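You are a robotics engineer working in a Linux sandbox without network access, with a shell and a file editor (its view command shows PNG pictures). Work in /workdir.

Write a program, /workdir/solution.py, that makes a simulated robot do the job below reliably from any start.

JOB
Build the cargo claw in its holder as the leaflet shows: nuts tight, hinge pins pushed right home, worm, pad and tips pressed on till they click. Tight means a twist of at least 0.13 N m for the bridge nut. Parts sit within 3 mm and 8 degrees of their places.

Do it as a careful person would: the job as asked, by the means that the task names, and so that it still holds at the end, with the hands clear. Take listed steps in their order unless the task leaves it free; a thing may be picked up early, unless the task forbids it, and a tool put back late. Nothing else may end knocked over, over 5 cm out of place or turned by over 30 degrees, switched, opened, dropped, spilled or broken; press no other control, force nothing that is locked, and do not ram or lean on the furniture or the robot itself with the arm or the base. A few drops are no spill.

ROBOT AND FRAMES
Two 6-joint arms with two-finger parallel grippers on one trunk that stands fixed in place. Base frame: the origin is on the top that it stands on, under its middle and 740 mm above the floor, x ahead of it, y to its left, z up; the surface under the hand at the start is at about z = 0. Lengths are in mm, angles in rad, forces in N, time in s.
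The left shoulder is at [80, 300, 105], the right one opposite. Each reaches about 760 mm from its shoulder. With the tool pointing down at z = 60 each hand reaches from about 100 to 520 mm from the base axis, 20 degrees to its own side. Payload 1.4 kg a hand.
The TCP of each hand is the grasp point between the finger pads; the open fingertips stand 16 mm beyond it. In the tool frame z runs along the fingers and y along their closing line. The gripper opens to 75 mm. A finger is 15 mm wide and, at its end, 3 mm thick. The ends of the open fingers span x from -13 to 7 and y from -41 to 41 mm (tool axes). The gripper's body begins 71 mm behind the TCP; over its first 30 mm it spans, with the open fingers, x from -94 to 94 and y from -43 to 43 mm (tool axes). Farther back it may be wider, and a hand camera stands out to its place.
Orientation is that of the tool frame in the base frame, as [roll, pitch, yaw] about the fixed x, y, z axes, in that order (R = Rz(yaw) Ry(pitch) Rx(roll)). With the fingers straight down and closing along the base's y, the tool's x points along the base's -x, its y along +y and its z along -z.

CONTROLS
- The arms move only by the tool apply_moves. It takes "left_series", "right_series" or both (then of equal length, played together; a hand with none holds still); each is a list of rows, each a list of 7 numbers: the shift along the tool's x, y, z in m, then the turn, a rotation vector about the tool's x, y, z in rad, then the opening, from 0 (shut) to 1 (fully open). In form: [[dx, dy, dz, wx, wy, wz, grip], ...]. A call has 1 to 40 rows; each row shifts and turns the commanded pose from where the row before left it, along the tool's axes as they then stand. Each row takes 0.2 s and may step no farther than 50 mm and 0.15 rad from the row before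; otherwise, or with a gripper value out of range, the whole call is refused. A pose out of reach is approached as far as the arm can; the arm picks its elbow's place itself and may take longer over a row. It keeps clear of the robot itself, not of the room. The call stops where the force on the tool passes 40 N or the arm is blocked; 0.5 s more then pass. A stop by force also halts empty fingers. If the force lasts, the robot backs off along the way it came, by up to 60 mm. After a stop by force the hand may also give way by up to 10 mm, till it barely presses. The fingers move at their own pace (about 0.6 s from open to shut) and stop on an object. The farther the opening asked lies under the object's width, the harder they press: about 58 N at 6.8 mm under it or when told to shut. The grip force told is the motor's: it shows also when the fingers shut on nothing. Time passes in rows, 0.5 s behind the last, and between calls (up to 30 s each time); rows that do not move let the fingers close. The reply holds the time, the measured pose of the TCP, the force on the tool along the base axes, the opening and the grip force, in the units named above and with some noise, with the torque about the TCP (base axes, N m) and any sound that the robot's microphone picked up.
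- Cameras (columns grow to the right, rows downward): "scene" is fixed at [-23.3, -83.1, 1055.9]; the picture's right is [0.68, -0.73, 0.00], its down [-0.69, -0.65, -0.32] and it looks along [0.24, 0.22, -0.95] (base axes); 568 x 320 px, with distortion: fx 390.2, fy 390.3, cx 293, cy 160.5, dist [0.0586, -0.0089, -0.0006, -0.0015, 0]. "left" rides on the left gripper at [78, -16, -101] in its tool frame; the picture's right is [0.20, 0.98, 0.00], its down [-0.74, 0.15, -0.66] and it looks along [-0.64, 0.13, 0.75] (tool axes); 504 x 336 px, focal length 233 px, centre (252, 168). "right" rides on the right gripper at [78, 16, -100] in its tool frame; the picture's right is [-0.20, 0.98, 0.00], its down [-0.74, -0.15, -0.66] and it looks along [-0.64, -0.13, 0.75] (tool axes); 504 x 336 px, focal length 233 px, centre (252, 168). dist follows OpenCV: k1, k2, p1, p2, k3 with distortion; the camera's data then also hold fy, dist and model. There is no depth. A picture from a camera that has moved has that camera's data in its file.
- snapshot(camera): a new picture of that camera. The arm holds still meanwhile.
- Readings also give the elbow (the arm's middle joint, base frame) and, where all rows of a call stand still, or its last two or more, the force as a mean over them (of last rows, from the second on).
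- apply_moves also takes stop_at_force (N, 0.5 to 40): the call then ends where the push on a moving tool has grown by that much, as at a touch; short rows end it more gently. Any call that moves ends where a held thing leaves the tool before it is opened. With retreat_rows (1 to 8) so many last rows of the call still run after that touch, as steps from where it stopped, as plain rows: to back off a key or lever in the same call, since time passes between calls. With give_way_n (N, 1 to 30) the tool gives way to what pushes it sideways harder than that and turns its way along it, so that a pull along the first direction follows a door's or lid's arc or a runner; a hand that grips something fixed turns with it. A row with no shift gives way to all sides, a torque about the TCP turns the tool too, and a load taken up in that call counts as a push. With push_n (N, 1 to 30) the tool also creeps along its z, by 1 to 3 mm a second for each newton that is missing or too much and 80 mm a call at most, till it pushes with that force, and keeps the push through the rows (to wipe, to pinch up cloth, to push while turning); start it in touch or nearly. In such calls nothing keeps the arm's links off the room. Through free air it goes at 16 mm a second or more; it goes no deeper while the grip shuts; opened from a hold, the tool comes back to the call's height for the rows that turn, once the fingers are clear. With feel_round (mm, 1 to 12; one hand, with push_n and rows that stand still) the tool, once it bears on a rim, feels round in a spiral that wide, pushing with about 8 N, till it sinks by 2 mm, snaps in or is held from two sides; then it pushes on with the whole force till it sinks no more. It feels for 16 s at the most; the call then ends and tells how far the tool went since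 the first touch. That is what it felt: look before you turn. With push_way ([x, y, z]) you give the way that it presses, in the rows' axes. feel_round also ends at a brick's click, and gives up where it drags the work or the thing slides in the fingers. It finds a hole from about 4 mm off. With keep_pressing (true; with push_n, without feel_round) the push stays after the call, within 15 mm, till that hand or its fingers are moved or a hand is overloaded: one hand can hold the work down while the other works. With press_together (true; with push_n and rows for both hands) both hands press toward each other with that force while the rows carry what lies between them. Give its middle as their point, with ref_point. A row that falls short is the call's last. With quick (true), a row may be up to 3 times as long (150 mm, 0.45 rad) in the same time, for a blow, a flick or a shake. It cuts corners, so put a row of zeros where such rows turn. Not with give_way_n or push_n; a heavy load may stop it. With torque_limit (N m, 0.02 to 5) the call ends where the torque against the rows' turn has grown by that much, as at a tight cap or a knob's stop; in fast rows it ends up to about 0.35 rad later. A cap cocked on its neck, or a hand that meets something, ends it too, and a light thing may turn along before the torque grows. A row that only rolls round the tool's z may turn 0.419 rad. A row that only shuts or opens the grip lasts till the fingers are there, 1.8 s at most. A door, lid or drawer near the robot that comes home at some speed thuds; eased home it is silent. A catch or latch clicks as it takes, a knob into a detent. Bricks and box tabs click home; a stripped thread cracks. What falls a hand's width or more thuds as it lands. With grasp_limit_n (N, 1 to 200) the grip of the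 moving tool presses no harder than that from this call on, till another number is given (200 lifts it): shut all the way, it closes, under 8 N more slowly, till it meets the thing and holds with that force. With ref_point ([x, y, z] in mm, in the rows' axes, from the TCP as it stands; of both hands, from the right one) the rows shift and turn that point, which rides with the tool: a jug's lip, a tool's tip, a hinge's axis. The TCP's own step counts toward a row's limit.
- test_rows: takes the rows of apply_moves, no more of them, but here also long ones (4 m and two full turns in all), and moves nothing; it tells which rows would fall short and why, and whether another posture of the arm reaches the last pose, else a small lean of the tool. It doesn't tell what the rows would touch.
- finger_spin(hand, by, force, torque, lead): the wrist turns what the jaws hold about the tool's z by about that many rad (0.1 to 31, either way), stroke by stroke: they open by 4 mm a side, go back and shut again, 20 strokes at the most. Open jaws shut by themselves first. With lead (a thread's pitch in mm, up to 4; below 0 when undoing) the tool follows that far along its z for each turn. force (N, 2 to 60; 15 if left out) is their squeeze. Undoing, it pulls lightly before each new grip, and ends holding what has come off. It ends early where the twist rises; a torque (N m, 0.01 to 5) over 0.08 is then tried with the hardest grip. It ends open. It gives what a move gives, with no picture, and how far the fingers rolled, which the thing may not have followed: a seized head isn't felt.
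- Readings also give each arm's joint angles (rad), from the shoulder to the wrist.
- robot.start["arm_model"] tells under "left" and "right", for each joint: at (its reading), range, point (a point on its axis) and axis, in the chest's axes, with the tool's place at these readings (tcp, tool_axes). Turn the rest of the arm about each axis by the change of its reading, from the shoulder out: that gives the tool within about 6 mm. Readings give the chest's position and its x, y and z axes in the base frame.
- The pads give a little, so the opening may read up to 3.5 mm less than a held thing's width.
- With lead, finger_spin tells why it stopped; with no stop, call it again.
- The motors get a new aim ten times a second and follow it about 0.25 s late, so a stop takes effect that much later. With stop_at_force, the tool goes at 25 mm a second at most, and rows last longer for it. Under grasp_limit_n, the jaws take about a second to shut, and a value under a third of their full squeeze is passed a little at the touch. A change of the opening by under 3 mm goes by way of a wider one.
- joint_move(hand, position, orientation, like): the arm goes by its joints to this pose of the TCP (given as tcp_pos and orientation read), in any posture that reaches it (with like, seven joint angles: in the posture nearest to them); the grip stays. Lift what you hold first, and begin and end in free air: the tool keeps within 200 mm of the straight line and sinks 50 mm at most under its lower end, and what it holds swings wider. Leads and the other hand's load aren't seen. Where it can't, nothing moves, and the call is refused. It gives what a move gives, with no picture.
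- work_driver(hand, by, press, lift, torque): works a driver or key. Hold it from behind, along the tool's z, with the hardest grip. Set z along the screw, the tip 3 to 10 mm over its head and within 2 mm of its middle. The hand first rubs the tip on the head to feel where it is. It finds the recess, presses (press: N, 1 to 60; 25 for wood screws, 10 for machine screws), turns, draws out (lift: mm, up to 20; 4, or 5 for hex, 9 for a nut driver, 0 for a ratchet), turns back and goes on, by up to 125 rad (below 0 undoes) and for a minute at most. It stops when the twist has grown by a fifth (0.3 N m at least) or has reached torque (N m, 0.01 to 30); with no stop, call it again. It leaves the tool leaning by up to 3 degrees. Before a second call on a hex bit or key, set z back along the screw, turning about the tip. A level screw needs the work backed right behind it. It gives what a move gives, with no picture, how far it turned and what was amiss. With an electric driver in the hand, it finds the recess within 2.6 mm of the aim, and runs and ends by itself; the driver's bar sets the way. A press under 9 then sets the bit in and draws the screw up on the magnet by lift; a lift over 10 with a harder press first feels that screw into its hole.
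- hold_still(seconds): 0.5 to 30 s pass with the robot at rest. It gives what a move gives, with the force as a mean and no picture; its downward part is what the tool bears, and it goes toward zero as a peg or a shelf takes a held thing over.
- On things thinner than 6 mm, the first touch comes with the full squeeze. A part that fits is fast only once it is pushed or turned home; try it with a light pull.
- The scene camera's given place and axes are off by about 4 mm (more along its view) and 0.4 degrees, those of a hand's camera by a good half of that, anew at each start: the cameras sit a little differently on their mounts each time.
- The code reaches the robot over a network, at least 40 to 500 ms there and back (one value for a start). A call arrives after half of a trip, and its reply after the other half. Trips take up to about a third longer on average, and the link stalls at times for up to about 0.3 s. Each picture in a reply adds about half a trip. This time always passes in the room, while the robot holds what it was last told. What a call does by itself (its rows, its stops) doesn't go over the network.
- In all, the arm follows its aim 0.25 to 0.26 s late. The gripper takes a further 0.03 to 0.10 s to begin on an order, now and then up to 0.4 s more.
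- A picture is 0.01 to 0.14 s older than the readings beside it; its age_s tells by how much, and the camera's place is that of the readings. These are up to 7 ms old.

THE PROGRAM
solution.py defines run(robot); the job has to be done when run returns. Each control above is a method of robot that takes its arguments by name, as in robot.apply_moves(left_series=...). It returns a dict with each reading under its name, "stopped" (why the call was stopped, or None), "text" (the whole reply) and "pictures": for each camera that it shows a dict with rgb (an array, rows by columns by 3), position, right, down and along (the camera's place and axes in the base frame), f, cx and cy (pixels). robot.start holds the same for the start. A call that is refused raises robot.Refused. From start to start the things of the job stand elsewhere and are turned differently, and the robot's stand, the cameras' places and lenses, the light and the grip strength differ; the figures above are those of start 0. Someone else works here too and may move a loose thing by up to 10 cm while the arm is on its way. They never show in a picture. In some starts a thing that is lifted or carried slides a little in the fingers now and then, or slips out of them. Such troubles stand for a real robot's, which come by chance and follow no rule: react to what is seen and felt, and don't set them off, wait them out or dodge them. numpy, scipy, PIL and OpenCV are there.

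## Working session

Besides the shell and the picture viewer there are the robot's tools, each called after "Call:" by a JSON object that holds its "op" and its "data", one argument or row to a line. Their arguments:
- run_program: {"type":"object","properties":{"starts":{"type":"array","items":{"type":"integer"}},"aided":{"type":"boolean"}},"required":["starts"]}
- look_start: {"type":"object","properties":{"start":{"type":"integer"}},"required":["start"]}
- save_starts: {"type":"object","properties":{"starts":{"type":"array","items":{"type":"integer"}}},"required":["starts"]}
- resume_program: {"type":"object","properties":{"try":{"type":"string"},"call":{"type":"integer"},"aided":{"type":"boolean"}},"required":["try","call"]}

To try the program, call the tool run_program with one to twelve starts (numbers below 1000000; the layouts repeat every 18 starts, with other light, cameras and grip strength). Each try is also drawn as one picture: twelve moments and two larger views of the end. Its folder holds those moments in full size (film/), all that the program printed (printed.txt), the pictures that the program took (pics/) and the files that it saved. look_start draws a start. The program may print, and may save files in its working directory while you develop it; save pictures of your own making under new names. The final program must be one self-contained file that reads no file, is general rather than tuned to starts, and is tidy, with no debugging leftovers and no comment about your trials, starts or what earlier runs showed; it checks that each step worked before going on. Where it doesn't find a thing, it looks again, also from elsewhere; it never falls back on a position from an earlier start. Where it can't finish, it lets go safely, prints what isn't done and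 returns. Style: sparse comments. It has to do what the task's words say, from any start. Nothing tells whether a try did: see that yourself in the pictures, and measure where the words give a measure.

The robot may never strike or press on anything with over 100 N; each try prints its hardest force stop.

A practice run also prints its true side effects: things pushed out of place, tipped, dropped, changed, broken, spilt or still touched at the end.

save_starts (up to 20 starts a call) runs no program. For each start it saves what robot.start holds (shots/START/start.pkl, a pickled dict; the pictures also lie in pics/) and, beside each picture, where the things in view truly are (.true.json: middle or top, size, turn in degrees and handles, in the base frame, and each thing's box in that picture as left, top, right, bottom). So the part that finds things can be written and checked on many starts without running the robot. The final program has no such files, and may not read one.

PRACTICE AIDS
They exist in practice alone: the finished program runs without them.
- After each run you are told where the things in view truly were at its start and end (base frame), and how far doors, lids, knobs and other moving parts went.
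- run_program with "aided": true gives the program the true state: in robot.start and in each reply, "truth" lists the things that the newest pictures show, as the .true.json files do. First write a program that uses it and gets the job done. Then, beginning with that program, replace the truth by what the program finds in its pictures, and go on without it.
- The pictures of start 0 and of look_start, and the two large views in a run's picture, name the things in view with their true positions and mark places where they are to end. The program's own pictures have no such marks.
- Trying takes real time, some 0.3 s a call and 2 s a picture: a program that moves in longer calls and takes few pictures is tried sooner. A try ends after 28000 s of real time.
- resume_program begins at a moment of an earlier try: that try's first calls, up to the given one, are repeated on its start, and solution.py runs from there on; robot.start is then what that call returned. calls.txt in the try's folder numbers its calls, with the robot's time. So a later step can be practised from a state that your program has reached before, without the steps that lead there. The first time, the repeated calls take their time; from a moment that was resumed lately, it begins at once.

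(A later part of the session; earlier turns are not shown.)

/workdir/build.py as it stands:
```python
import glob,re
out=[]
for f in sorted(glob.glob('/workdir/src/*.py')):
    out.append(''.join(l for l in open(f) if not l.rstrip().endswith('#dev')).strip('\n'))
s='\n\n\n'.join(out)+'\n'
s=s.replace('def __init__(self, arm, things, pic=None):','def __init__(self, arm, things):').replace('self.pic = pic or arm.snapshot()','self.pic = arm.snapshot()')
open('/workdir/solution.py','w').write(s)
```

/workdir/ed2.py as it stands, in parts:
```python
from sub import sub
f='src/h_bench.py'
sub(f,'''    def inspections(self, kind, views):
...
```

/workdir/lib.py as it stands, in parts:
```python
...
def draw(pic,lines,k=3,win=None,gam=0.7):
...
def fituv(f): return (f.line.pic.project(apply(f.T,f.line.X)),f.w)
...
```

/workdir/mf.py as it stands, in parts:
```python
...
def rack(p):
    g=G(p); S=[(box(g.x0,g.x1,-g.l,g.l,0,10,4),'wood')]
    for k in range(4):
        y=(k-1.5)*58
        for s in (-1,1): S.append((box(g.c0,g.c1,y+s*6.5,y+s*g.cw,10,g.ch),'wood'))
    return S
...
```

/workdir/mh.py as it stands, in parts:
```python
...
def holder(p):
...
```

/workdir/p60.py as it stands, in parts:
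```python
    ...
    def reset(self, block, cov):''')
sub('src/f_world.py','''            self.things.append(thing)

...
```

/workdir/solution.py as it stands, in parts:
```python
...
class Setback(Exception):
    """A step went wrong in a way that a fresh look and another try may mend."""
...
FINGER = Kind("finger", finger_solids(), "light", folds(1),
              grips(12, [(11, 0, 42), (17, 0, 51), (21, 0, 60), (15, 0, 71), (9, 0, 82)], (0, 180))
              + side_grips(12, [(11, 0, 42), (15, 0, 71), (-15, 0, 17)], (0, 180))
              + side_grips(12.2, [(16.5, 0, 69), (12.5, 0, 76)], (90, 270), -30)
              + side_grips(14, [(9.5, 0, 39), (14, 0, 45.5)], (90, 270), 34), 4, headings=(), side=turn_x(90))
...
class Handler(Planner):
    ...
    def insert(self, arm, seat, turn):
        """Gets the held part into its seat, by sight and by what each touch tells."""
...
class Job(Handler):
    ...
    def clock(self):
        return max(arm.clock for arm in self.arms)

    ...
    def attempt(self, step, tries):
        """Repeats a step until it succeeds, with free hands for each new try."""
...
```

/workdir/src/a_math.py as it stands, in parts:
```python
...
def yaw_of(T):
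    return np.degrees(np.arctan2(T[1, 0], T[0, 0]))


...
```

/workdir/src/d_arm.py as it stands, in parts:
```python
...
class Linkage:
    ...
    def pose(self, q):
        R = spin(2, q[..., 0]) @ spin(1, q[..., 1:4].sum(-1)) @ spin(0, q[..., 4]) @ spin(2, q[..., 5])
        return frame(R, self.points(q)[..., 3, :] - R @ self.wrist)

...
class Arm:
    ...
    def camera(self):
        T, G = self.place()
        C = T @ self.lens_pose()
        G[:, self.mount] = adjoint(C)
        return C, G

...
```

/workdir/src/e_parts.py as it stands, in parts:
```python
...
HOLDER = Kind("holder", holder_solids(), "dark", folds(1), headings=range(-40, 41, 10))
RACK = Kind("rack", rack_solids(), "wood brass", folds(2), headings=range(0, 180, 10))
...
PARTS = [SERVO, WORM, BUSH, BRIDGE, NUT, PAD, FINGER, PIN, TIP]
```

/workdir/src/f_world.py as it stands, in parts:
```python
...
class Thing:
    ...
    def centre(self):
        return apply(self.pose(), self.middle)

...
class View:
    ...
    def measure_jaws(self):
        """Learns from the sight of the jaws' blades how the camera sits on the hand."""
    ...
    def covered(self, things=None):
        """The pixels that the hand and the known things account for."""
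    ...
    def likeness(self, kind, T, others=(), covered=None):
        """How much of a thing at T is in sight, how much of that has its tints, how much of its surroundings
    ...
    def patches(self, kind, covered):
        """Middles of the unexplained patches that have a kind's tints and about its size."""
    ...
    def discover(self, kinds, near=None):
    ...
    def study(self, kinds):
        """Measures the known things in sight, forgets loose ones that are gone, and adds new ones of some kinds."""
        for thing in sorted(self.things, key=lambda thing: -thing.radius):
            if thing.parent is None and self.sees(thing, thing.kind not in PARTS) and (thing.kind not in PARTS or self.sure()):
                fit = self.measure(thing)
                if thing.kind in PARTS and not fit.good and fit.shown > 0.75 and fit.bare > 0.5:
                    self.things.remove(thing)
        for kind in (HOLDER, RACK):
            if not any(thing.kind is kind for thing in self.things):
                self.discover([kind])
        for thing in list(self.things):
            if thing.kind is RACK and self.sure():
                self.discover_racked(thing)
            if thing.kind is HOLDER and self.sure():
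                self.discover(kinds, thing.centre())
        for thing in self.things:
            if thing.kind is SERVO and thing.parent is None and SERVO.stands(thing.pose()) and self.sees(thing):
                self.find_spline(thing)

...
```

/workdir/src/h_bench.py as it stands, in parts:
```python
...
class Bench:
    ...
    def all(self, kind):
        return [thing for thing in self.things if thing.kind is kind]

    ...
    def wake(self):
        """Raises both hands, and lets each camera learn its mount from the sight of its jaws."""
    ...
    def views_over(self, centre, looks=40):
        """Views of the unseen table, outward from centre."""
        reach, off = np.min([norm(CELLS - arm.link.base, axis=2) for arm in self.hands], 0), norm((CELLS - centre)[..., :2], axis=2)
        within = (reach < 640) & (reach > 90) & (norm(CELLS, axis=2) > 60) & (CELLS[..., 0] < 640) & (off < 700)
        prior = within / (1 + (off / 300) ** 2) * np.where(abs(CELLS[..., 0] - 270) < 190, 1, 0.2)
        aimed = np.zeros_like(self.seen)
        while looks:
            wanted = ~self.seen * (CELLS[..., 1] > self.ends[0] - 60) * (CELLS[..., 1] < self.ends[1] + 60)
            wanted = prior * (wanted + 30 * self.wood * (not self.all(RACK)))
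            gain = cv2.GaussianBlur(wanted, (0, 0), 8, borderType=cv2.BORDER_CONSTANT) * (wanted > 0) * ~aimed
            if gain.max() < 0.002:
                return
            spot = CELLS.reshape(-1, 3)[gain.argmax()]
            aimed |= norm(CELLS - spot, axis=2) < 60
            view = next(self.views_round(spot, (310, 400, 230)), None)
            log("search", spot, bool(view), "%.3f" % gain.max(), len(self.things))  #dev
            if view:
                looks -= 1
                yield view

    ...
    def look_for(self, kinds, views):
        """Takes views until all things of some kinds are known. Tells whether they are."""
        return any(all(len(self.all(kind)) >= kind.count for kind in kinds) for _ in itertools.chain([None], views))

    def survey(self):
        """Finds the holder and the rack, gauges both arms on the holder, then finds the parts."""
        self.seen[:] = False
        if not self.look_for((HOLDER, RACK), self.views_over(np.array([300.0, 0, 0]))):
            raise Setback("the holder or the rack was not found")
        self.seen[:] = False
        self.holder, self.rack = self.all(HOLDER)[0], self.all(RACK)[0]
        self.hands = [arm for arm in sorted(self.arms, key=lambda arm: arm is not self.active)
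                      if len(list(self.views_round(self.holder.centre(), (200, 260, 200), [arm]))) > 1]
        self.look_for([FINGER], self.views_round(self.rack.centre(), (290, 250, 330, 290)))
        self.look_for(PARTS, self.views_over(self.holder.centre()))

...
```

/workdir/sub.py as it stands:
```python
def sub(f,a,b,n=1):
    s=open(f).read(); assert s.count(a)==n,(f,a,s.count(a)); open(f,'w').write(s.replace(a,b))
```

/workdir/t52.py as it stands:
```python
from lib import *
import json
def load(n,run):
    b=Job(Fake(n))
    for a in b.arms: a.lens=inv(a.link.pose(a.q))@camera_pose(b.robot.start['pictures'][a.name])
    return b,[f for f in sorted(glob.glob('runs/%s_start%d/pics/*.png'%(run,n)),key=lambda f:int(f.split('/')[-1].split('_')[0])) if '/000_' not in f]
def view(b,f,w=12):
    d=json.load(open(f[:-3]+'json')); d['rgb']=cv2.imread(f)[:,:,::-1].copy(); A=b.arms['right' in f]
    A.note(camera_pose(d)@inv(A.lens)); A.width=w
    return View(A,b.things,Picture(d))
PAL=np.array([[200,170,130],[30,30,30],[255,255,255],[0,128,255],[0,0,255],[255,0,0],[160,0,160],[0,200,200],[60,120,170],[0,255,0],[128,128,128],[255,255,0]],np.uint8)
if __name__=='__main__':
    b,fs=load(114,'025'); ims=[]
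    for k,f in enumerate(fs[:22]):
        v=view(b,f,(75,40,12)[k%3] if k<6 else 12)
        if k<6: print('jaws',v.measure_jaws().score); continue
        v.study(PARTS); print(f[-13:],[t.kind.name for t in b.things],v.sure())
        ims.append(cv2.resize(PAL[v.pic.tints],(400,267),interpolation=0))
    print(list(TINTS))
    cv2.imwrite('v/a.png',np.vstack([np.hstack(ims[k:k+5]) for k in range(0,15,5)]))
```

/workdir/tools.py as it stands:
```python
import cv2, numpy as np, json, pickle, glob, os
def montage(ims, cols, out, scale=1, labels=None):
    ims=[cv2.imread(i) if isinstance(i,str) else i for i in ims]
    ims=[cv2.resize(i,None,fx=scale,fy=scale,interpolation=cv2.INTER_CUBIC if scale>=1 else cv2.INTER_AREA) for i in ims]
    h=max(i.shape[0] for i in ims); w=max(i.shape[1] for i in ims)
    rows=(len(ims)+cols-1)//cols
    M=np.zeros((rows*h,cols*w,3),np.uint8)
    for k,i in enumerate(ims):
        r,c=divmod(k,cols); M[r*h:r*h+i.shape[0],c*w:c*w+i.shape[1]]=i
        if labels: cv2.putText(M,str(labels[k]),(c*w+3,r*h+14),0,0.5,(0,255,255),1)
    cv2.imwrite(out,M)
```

View /workdir/v/a.png

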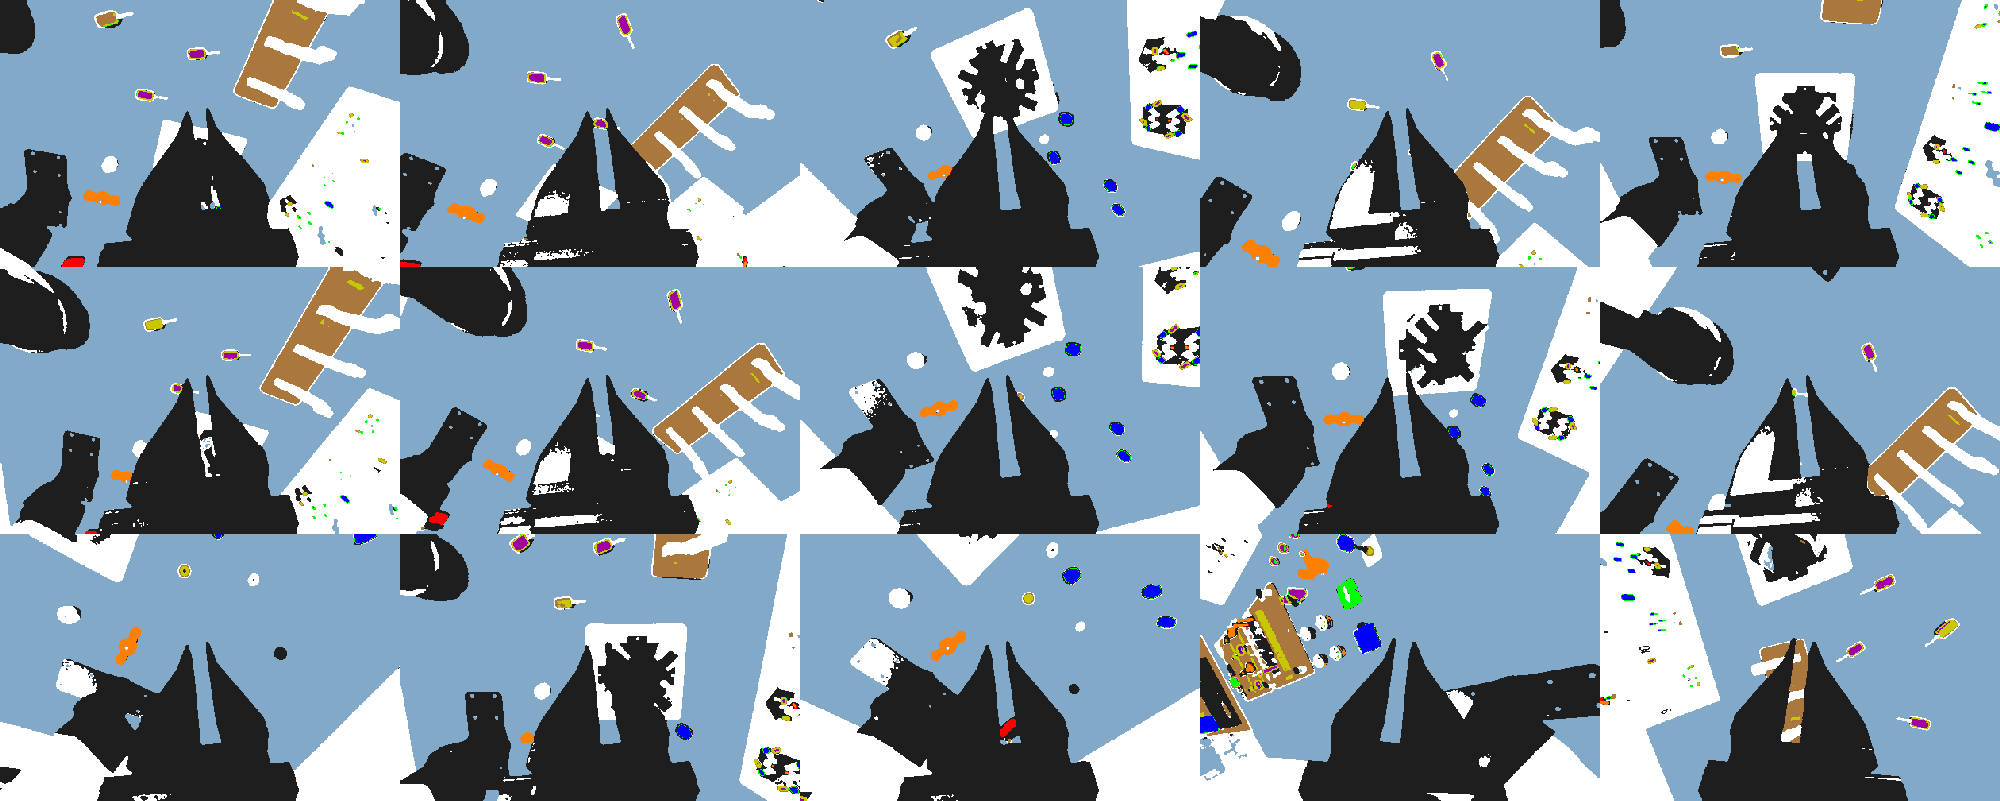

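```bash
cd /workdir && cat > t53.py <<'E'
from t52 import *
import lib
b,fs=load(114,'025'); ims=[]
sf=lib.search_fit
def spy(pic,shape,T,cov,*a,**k):
    f=sf(pic,shape,T,cov,*a,**k)
    if shape is HOLDER.shape:
        W=V.arm.camera()[0]@f.T; W0=V.arm.camera()[0]@T
        print('   fit %.2f n%d s%.1f'%(f.score,f.count,f.surprise),W0[:3,3],'%.0f'%yaw_of(W0),'->',W[:3,3],'%.0f'%yaw_of(W),np.round(V.likeness(HOLDER,f.T,covered=V.covered())[:3],2)); L.append(f)
    return f
lib.search_fit=spy
for k,f in enumerate(fs[:18]):
    V=v=view(b,f,(75,40,12)[k%3] if k<6 else 12); L=[]
    if k<6: v.measure_jaws(); continue
    print(f[-13:],[uv.round() for uv in v.patches(HOLDER,v.covered())])
    v.study(PARTS); print('  ',[(t.kind.name,t.pose()[:3,3].round()) for t in b.things if t.kind in (RACK,HOLDER)])
    if L and len(ims)<4: ims.append(draw(v.pic,[fituv(max(L,key=lambda f:f.score))],k=2))
while len(ims)<4: ims.append(np.zeros((672,1008,3),np.uint8))
cv2.imwrite('v/a.png',np.vstack([np.hstack(ims[:2]),np.hstack(ims[2:])]))
E
OMP_NUM_THREADS=1 python t53.py
```

```text
024_right.png [array([19., 33.]), array([256., 201.]), array([ 45., 260.])]
   fit 0.17 n577 s1.2 [  59.55 -318.46    0.  ] -40 -> [  84.29 -319.39   -3.12] -36 [0.9  0.54 0.76]
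   fit 0.19 n481 s2.8 [  60.15 -319.36    0.  ] -30 -> [  48.27 -327.52  -21.19] -36 [0.79 0.56 0.73]
   fit 0.20 n411 s3.9 [  62.08 -319.09    0.  ] -20 -> [  31.31 -328.87  -24.94] -23 [0.73 0.47 0.61]
  slots [0.44 0.27 0.19]
   [('rack', array([411.,  98.,   0.]))]
027_right.png [array([38., 49.]), array([ 20., 240.])]
   fit 0.14 n258 s1.3 [24.77 13.68 -0.  ] 0 -> [ 1.   17.66  0.35] -8 [0.23 0.55 0.99]
   fit 0.17 n252 s1.5 [25.78 10.71  0.  ] 30 -> [ 6.57 19.29 -1.78] 30 [0.22 0.56 0.99]
   fit 0.15 n226 s1.5 [24.52  9.74 -0.  ] 20 -> [ 5.05 22.47  2.13] 17 [0.15 0.58 0.99]
   fit 0.23 n206 s1.9 [  74.15 -239.93    0.  ] 10 -> [  61.44 -268.13    1.93] 0 [0.24 0.6  0.92]
   fit 0.22 n170 s2.3 [  73.89 -241.66   -0.  ] 20 -> [  60.41 -289.92    1.79] 22 [0.12 0.5  0.9 ]
  slots [0.42 0.15 0.29]
   [('rack', array([411.,  93.,  -0.]))]
031_right.png [array([252.,  99.]), array([106., 242.])]
   fit 0.68 n757 s6.1 [ 332.83 -170.77   -0.  ] 0 -> [ 330.68 -172.71   -5.06] 0 [0.93 0.83 0.96]
   fit 0.69 n775 s6.2 [ 332.52 -170.96   -0.  ] -10 -> [ 330.65 -172.71   -5.01] 0 [0.93 0.83 0.96]
   fit 0.68 n757 s6.2 [ 332.34 -171.15   -0.  ] 10 -> [ 330.69 -172.7    -5.06] 0 [0.93 0.83 0.96]
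   fit 0.15 n398 s1.1 [  61.28 -295.27   -0.  ] 40 -> [  78.82 -294.15    0.04] 40 [0.67 0.44 0.75]
   fit 0.17 n404 s1.4 [  60.97 -296.19   -0.  ] -40 -> [  38.45 -311.58    1.06] -43 [0.66 0.42 0.53]
   fit 0.18 n348 s1.4 [  59.8  -295.31   -0.  ] 30 -> [  57.54 -314.04   -2.33] 31 [0.59 0.53 0.7 ]
   fit 0.68 n757 s6.0 [ 330.22 -169.85   -0.  ] 0 -> [ 330.68 -172.71   -5.02] 0 [0.93 0.83 0.96]
   [('rack', array([411.,  93.,  -0.]))]
035_right.png [array([60., 74.]), array([ 24., 271.])]
   fit 0.17 n515 s2.5 [16.12 -3.07 -0.  ] -10 -> [ -8.42 -24.42  -4.11] -11 [0.55 0.59 0.99]
   fit 0.19 n509 s5.2 [17.53 -3.05 -0.  ] -0 -> [ -8.11 -29.62 -10.41] 0 [0.61 0.59 0.99]
   fit 0.17 n516 s2.0 [18.25 -1.96  0.  ] 10 -> [ -2.94 -23.1   -2.71] 7 [0.58 0.59 0.99]
   fit 0.16 n179 s2.3 [  71.78 -245.19   -0.  ] 30 -> [  61.37 -293.63    1.68] 30 [0.11 0.43 0.81]
   fit 0.13 n352 s1.4 [  71.27 -245.64   -0.  ] 40 -> [  95.43 -256.79    1.03] 44 [0.41 0.39 0.99]
   fit 0.16 n244 s1.8 [  72.09 -244.76   -0.  ] -40 -> [  76.59 -283.9     0.09] -36 [0.17 0.42 0.99]
   [('rack', array([411.,  94.,  -0.]))]
038_right.png [array([14., 29.]), array([257., 138.]), array([288., 152.]), array([ 77., 241.])]
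   fit 0.70 n573 s6.6 [ 332.98 -163.86    0.  ] -0 -> [ 336.85 -171.06   -0.18] -1 [0.71 0.84 0.99]
   fit 0.70 n573 s6.7 [ 333.68 -163.4     0.  ] -10 -> [ 336.84 -171.05   -0.17] -1 [0.71 0.84 0.99]
   fit 0.70 n574 s6.7 [ 333.59 -162.11    0.  ] 10 -> [ 336.86 -171.07   -0.19] -1 [0.71 0.84 0.99]
   fit 0.20 n495 s1.5 [ 366.33 -180.6     0.  ] 40 -> [ 346.29 -199.23    0.03] 40 [0.61 0.5  0.75]
   fit 0.17 n648 s1.6 [ 366.79 -180.13    0.  ] -40 -> [ 368.14 -169.45    1.69] -40 [0.76 0.54 0.87]
   fit 0.21 n549 s1.6 [ 367.   -180.01    0.  ] 30 -> [ 371.43 -188.12   -2.3 ] 33 [0.71 0.47 0.81]
   fit 0.18 n540 s1.4 [  61.86 -302.27    0.  ] 40 -> [  90.32 -303.8    -0.2 ] 42 [0.85 0.56 0.69]
   fit 0.18 n557 s1.2 [  61.27 -303.61    0.  ] -40 -> [  84.85 -305.33    0.68] -43 [0.87 0.54 0.71]
   fit 0.16 n529 s2.8 [  61.54 -303.35    0.  ] -30 -> [  78.82 -320.14   -6.13] -32 [0.83 0.61 0.65]
   fit 0.70 n573 s6.4 [ 335.62 -169.84    0.  ] -1 -> [ 336.86 -171.08   -0.1 ] -1 [0.71 0.88 0.99]
   [('rack', array([411.,  94.,  -0.]))]
042_right.png [array([51., 59.])]
   fit 0.18 n365 s3.1 [17.34  2.23  0.  ] -20 -> [-7.65 20.57 -4.55] -26 [0.37 0.6  0.99]
   fit 0.18 n456 s2.7 [20.27  5.71  0.  ] 30 -> [12.37  8.88 -4.58] 31 [0.57 0.59 0.99]
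   fit 0.15 n514 s1.2 [18.71  2.18  0.  ] -10 -> [13.95 -5.36 -1.76] -12 [0.57 0.56 0.99]
   [('rack', array([410.,  94.,  -0.]))]
045_right.png [array([86., 38.]), array([ 50., 245.])]
   fit 0.15 n616 s1.6 [ 3.66  4.5  -0.  ] -20 -> [10.66  5.19 -2.21] -21 [0.69 0.65 0.97]
   fit 0.15 n443 s2.4 [ 2.91  4.93 -0.  ] -10 -> [-20.86 -11.35  -3.27] -11 [0.56 0.68 0.99]
   fit 0.18 n339 s1.7 [ 1.96  4.89 -0.  ] 10 -> [-13.15  23.04  -1.66] 6 [0.38 0.67 0.97]
   fit 0.16 n545 s2.0 [  66.29 -302.82   -0.  ] -30 -> [  93.96 -319.5     2.61] -31 [0.91 0.47 0.68]
   fit 0.15 n568 s1.3 [  67.76 -302.91   -0.  ] -40 -> [  84.27 -305.25    1.86] -39 [0.92 0.49 0.69]
   fit 0.16 n565 s0.7 [  68.37 -300.85   -0.  ] 40 -> [  69.   -304.83   -0.18] 33 [0.89 0.46 0.72]
   [('rack', array([410.,  94.,  -0.]))]
049_right.png [array([258.,  43.]), array([478.,  97.]), array([101., 223.])]
   fit 0.70 n639 s6.3 [ 335.86 -173.35    0.  ] -0 -> [ 329.54 -173.45   -5.25] -1 [0.8  0.84 0.94]
   fit 0.64 n665 s5.6 [ 335.83 -172.7     0.  ] 10 -> [ 329.52 -173.38   -4.84] -1 [0.8  0.84 0.94]
   fit 0.70 n639 s6.4 [ 336.35 -171.81    0.  ] -10 -> [ 329.52 -173.45   -5.27] -1 [0.8  0.84 0.94]
   fit 0.14 n503 s1.5 [  48.13 -312.13    0.  ] 20 -> [  36.59 -327.86   -1.23] 20 [0.88 0.71 0.49]
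   fit 0.15 n535 s1.1 [  48.03 -313.53   -0.  ] 30 -> [  63.89 -320.86   -0.83] 31 [0.86 0.62 0.59]
   fit 0.15 n560 s1.1 [  49.71 -312.41    0.  ] 10 -> [  41.77 -319.02   -1.52] 11 [0.91 0.69 0.52]
   fit 0.70 n639 s6.1 [ 328.81 -171.82    0.  ] -1 -> [ 329.53 -173.48   -5.26] -1 [0.8  0.84 0.94]
   [('rack', array([410.,  94.,  -0.]))]
052_right.png [array([303.,  99.]), array([ 93., 214.])]
   fit 0.67 n838 s5.9 [ 329.22 -173.95   -0.  ] 0 -> [ 329.76 -172.59   -1.88] -1 [0.97 0.84 0.96]
   fit 0.64 n865 s6.1 [ 329.75 -173.36    0.  ] 10 -> [ 329.73 -172.59   -1.86] -1 [0.97 0.84 0.96]
   fit 0.67 n838 s5.9 [ 328.   -172.89   -0.  ] -10 -> [ 329.75 -172.59   -1.88] -1 [0.97 0.84 0.96]
   fit 0.16 n573 s2.7 [  51.29 -305.24   -0.  ] -30 -> [  62.01 -326.96   -5.5 ] -26 [0.88 0.6  0.53]
   fit 0.16 n557 s1.2 [  55.88 -299.75    0.  ] 40 -> [  63.57 -319.97   -0.49] 35 [0.91 0.61 0.65]
   fit 0.15 n540 s2.5 [  52.3  -304.82   -0.  ] -40 -> [  63.75 -324.76   -4.43] -39 [0.89 0.59 0.62]
   fit 0.67 n837 s5.6 [ 328.74 -170.71   -0.  ] -1 -> [ 329.76 -172.6    -1.86] -1 [0.97 0.84 0.96]
   [('rack', array([410.,  94.,  -0.]))]
056_right.png [array([87., 96.]), array([ 47., 293.])]
   fit 0.15 n776 s3.1 [-7.23 -3.7  -0.  ] -30 -> [-21.09  -0.01  -5.3 ] -32 [0.98 0.54 0.77]
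   fit 0.15 n770 s1.8 [-5.15 -4.12 -0.  ] -0 -> [-13.27 -17.52  -2.76] -1 [0.93 0.6  0.82]
   fit 0.15 n693 s1.9 [-6.63 -4.67 -0.  ] -10 -> [-28.2  -17.88  -2.5 ] -12 [0.8  0.58 0.87]
   fit 0.23 n304 s1.7 [  74.27 -249.72   -0.  ] -0 -> [  46.1  -275.62    0.35] -2 [0.31 0.48 0.99]
   fit 0.19 n303 s2.0 [  73.88 -247.78    0.  ] 10 -> [  49.71 -277.07    0.  ] 2 [0.31 0.48 0.99]
   fit 0.13 n269 s1.9 [  73.63 -247.22    0.  ] 20 -> [  59.49 -287.17    0.15] 14 [0.27 0.49 0.95]
   [('rack', array([410.,  94.,  -0.]))]
060_right.png [array([133., 215.])]
   fit 0.18 n482 s1.9 [  41.97 -307.13    0.  ] -40 -> [  41.08 -318.54   -4.09] -38 [0.73 0.7  0.66]
   fit 0.17 n448 s1.2 [  41.33 -306.58    0.  ] -30 -> [  41.27 -324.89   -0.71] -32 [0.7  0.71 0.66]
   fit 0.14 n541 s3.5 [  37.32 -304.8     0.  ] 40 -> [  32.3  -287.08   -7.57] 40 [0.89 0.58 0.78]
   [('rack', array([410.,  94.,  -0.]))]
063_right.png [array([39., 42.]), array([312., 167.]), array([ 77., 272.])]
   fit 0.15 n295 s1.6 [32.37  3.91 -0.  ] -40 -> [38.19 24.98 -2.7 ] -37 [0.44 0.54 0.92]
   fit 0.21 n287 s1.4 [31.45  2.14 -0.  ] -10 -> [21.5   7.48  2.9 ] -13 [0.33 0.54 0.99]
   fit 0.15 n273 s1.6 [31.03  1.88 -0.  ] -20 -> [39.9  28.16 -2.23] -20 [0.29 0.5  0.97]
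   fit 0.65 n592 s5.3 [ 337.2  -166.87   -0.  ] -0 -> [ 332.63 -168.32    2.2 ] -1 [0.66 0.88 0.99]
   fit 0.66 n566 s5.3 [ 337.45 -168.08   -0.  ] -10 -> [ 332.65 -168.32    2.14] -1 [0.66 0.88 0.99]
   fit 0.66 n572 s5.6 [ 336.57 -167.6    -0.  ] 10 -> [ 332.67 -168.33    2.15] -1 [0.66 0.88 0.99]
   fit 0.18 n318 s1.4 [  55.64 -296.01   -0.  ] -30 -> [  65.37 -318.83   -1.21] -26 [0.41 0.68 0.64]
   fit 0.17 n341 s1.5 [  55.52 -294.85   -0.  ] -40 -> [  56.18 -316.25   -1.89] -39 [0.45 0.67 0.7 ]
   fit 0.15 n264 s2.7 [  57.89 -289.56   -0.  ] 40 -> [  81.49 -312.88   -4.67] 40 [0.41 0.64 0.69]
   fit 0.65 n583 s5.4 [ 332.33 -168.21   -0.  ] -1 -> [ 332.66 -168.41    2.06] -1 [0.66 0.88 0.99]
   [('rack', array([410.,  95.,  -0.]))]
```

View /workdir/v/a.png

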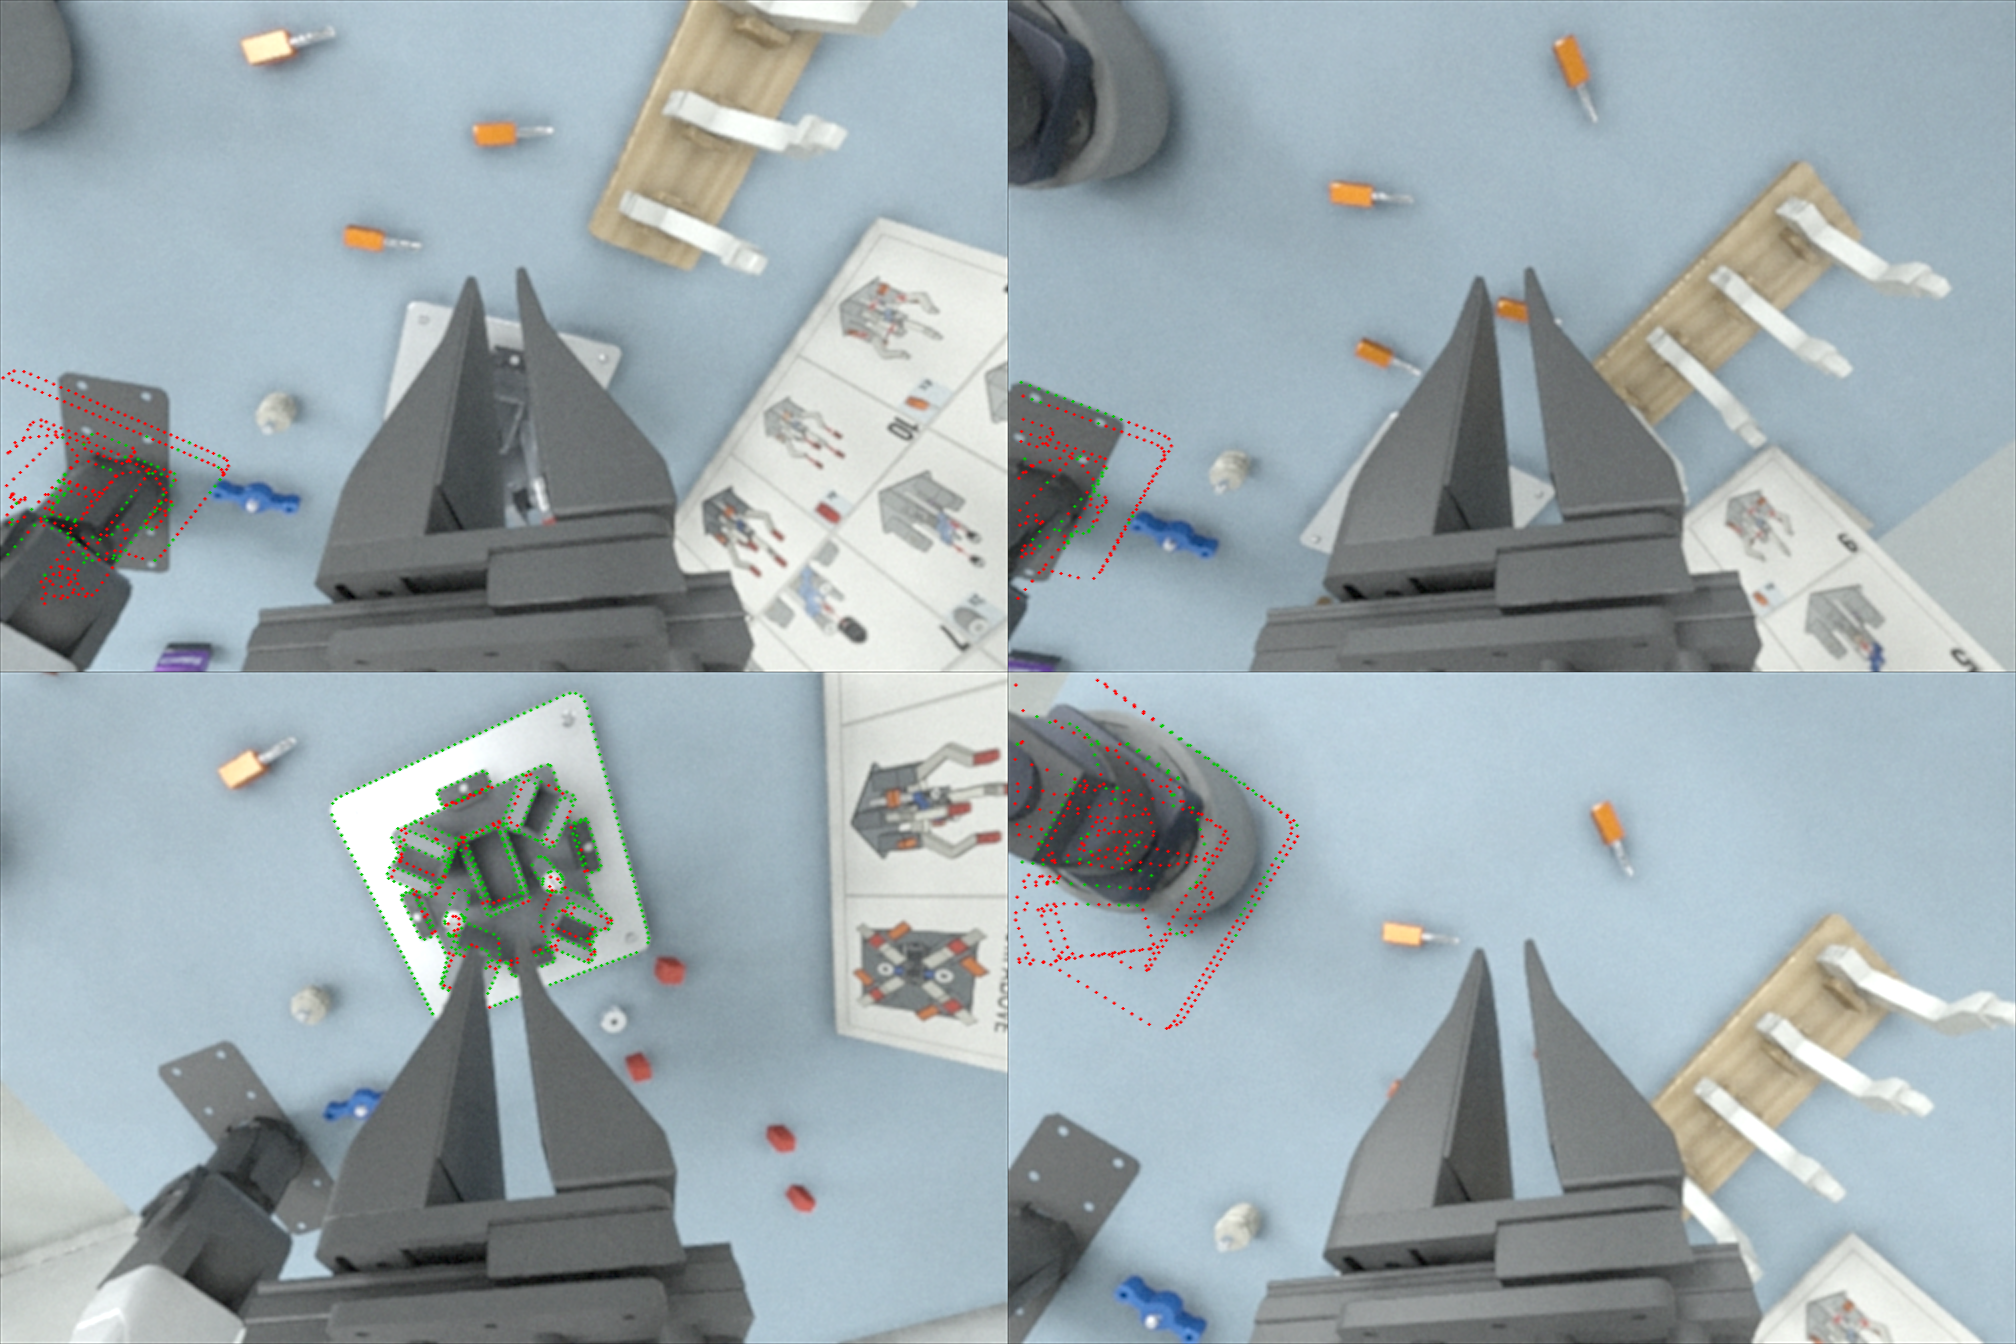

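```bash
cd /workdir && cat > p61.py <<'E'
from sub import sub
sub('src/f_world.py','''        for kind in (HOLDER, RACK):
            if not any(thing.kind is kind for thing in self.things):
                self.discover([kind])
''','''        # The holder comes first: it fixes the camera's tilt, which a partly hidden rack does not.
        for kind in (HOLDER, RACK):
            if not any(thing.kind is kind for thing in self.things):
                self.discover([kind])
            if not self.things:
                break
''')
sub('src/h_bench.py','30 * self.wood * (not self.all(RACK)))','30 * self.wood * (len(self.all(HOLDER)) > len(self.all(RACK))))')
sub('src/h_bench.py','''        self.seen[:] = False
        if not self.look_for((HOLDER, RACK), self.views_over(np.array([300.0, 0, 0]))):
            raise Setback("the holder or the rack was not found")
''','''        for kind in (HOLDER, RACK):
            self.seen[:] = False
            if not self.look_for([kind], self.views_over(np.array([300.0, 0, 0]))):
                raise Setback(f"the {kind.name} was not found")
''')
E
python p61.py; cat > t54.py <<'E'
from t52 import *
b,fs=load(114,'025')
for k,f in enumerate(fs[:16]):
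    v=view(b,f,(75,40,12)[k%3] if k<6 else 12)
    if k<6: v.measure_jaws(); continue
    v.study(PARTS); print(f[-13:],[(t.kind.name,t.pose()[:2,3].round()) for t in b.things if t.kind in (RACK,HOLDER)],len(b.things))
E
OMP_NUM_THREADS=1 python t54.py; python build.py; cp solution.py final.py; python - <<'E'
import cv2,glob
print(cv2.imread('runs/025_start109/film.png').shape)
E
cat > drive_survey.py <<'E'
import sys; sys.path.insert(0,'/workdir')
from final import *
def run(robot):
    job=Job(robot); job.wake()
    try: job.attempt(job.survey,1)
    except Setback as e: print('FAILED',e); return
    print('SURVEY %.0f'%job.clock(),[a.name for a in job.hands],'holder',job.holder.pose()[:2,3].round(),'rack',job.rack.pose()[:2,3].round(),'%.0f'%yaw_of(job.rack.pose()),'missing',{k.name:len(job.all(k)) for k in PARTS if len(job.all(k))!=k.count})
    print('fingers',[f.centre()[:2].round().tolist() for f in job.all(FINGER)])
E
cp drive_survey.py solution.py
```

```text
024_right.png [] 0
027_right.png [] 0
031_right.png [('holder', array([ 326., -165.]))] 6
  slots [0.42 0.32 0.15]
035_right.png [('holder', array([ 326., -166.])), ('rack', array([399., 100.]))] 13
038_right.png [('holder', array([ 326., -166.])), ('rack', array([398., 100.]))] 13
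  slots [0.57 0.24 0.52]
042_right.png [('holder', array([ 327., -167.])), ('rack', array([398., 100.]))] 15
045_right.png [('holder', array([ 327., -167.])), ('rack', array([398., 100.]))] 15
049_right.png [('holder', array([ 327., -167.])), ('rack', array([398., 100.]))] 17
052_right.png [('holder', array([ 327., -167.])), ('rack', array([398., 100.]))] 17
056_right.png [('holder', array([ 326., -167.])), ('rack', array([398., 100.]))] 17
(1000, 1280, 3)
```

View /workdir/runs/025_start122/film.png

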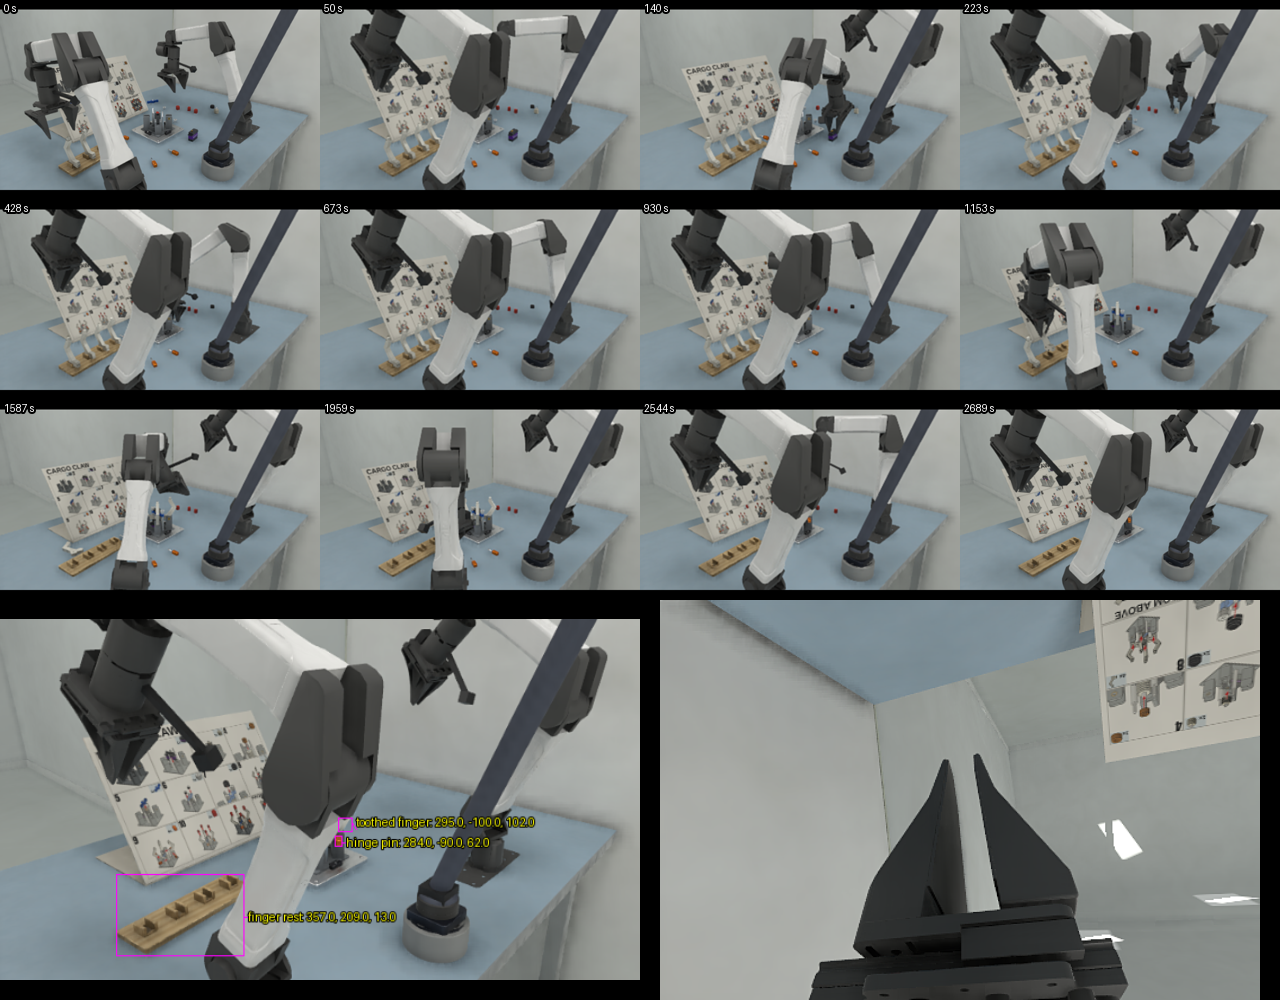

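```bash
cd /workdir && cat > t55.py <<'E'
import cv2,glob,json,sys,numpy as np
H={109:(326,-367),111:(275,-17),112:(325,83),115:(325,-67),116:(325,133),118:(325,-167),119:(326,-67),121:(325,33),122:(326,-67),123:(326,-67),125:(326,-67)}
def last(run,n,h,k=-1):
    fs=sorted(glob.glob('runs/%s_start%d/pics/*.png'%(run,n)),key=lambda f:int(f.split('/')[-1].split('_')[0]))
    f=fs[k]; return cv2.putText(cv2.imread(f),'%d %s'%(n,f.split('/')[-1]),(5,325),0,0.6,(0,255,255),2)
ims=[last('025',n,h) for n,h in H.items()]+[np.zeros((336,504,3),np.uint8)]
cv2.imwrite('v/a.png',np.vstack([np.hstack(ims[k:k+4]) for k in range(0,12,4)]))
E
python t55.py
```

```text
(no output)
```

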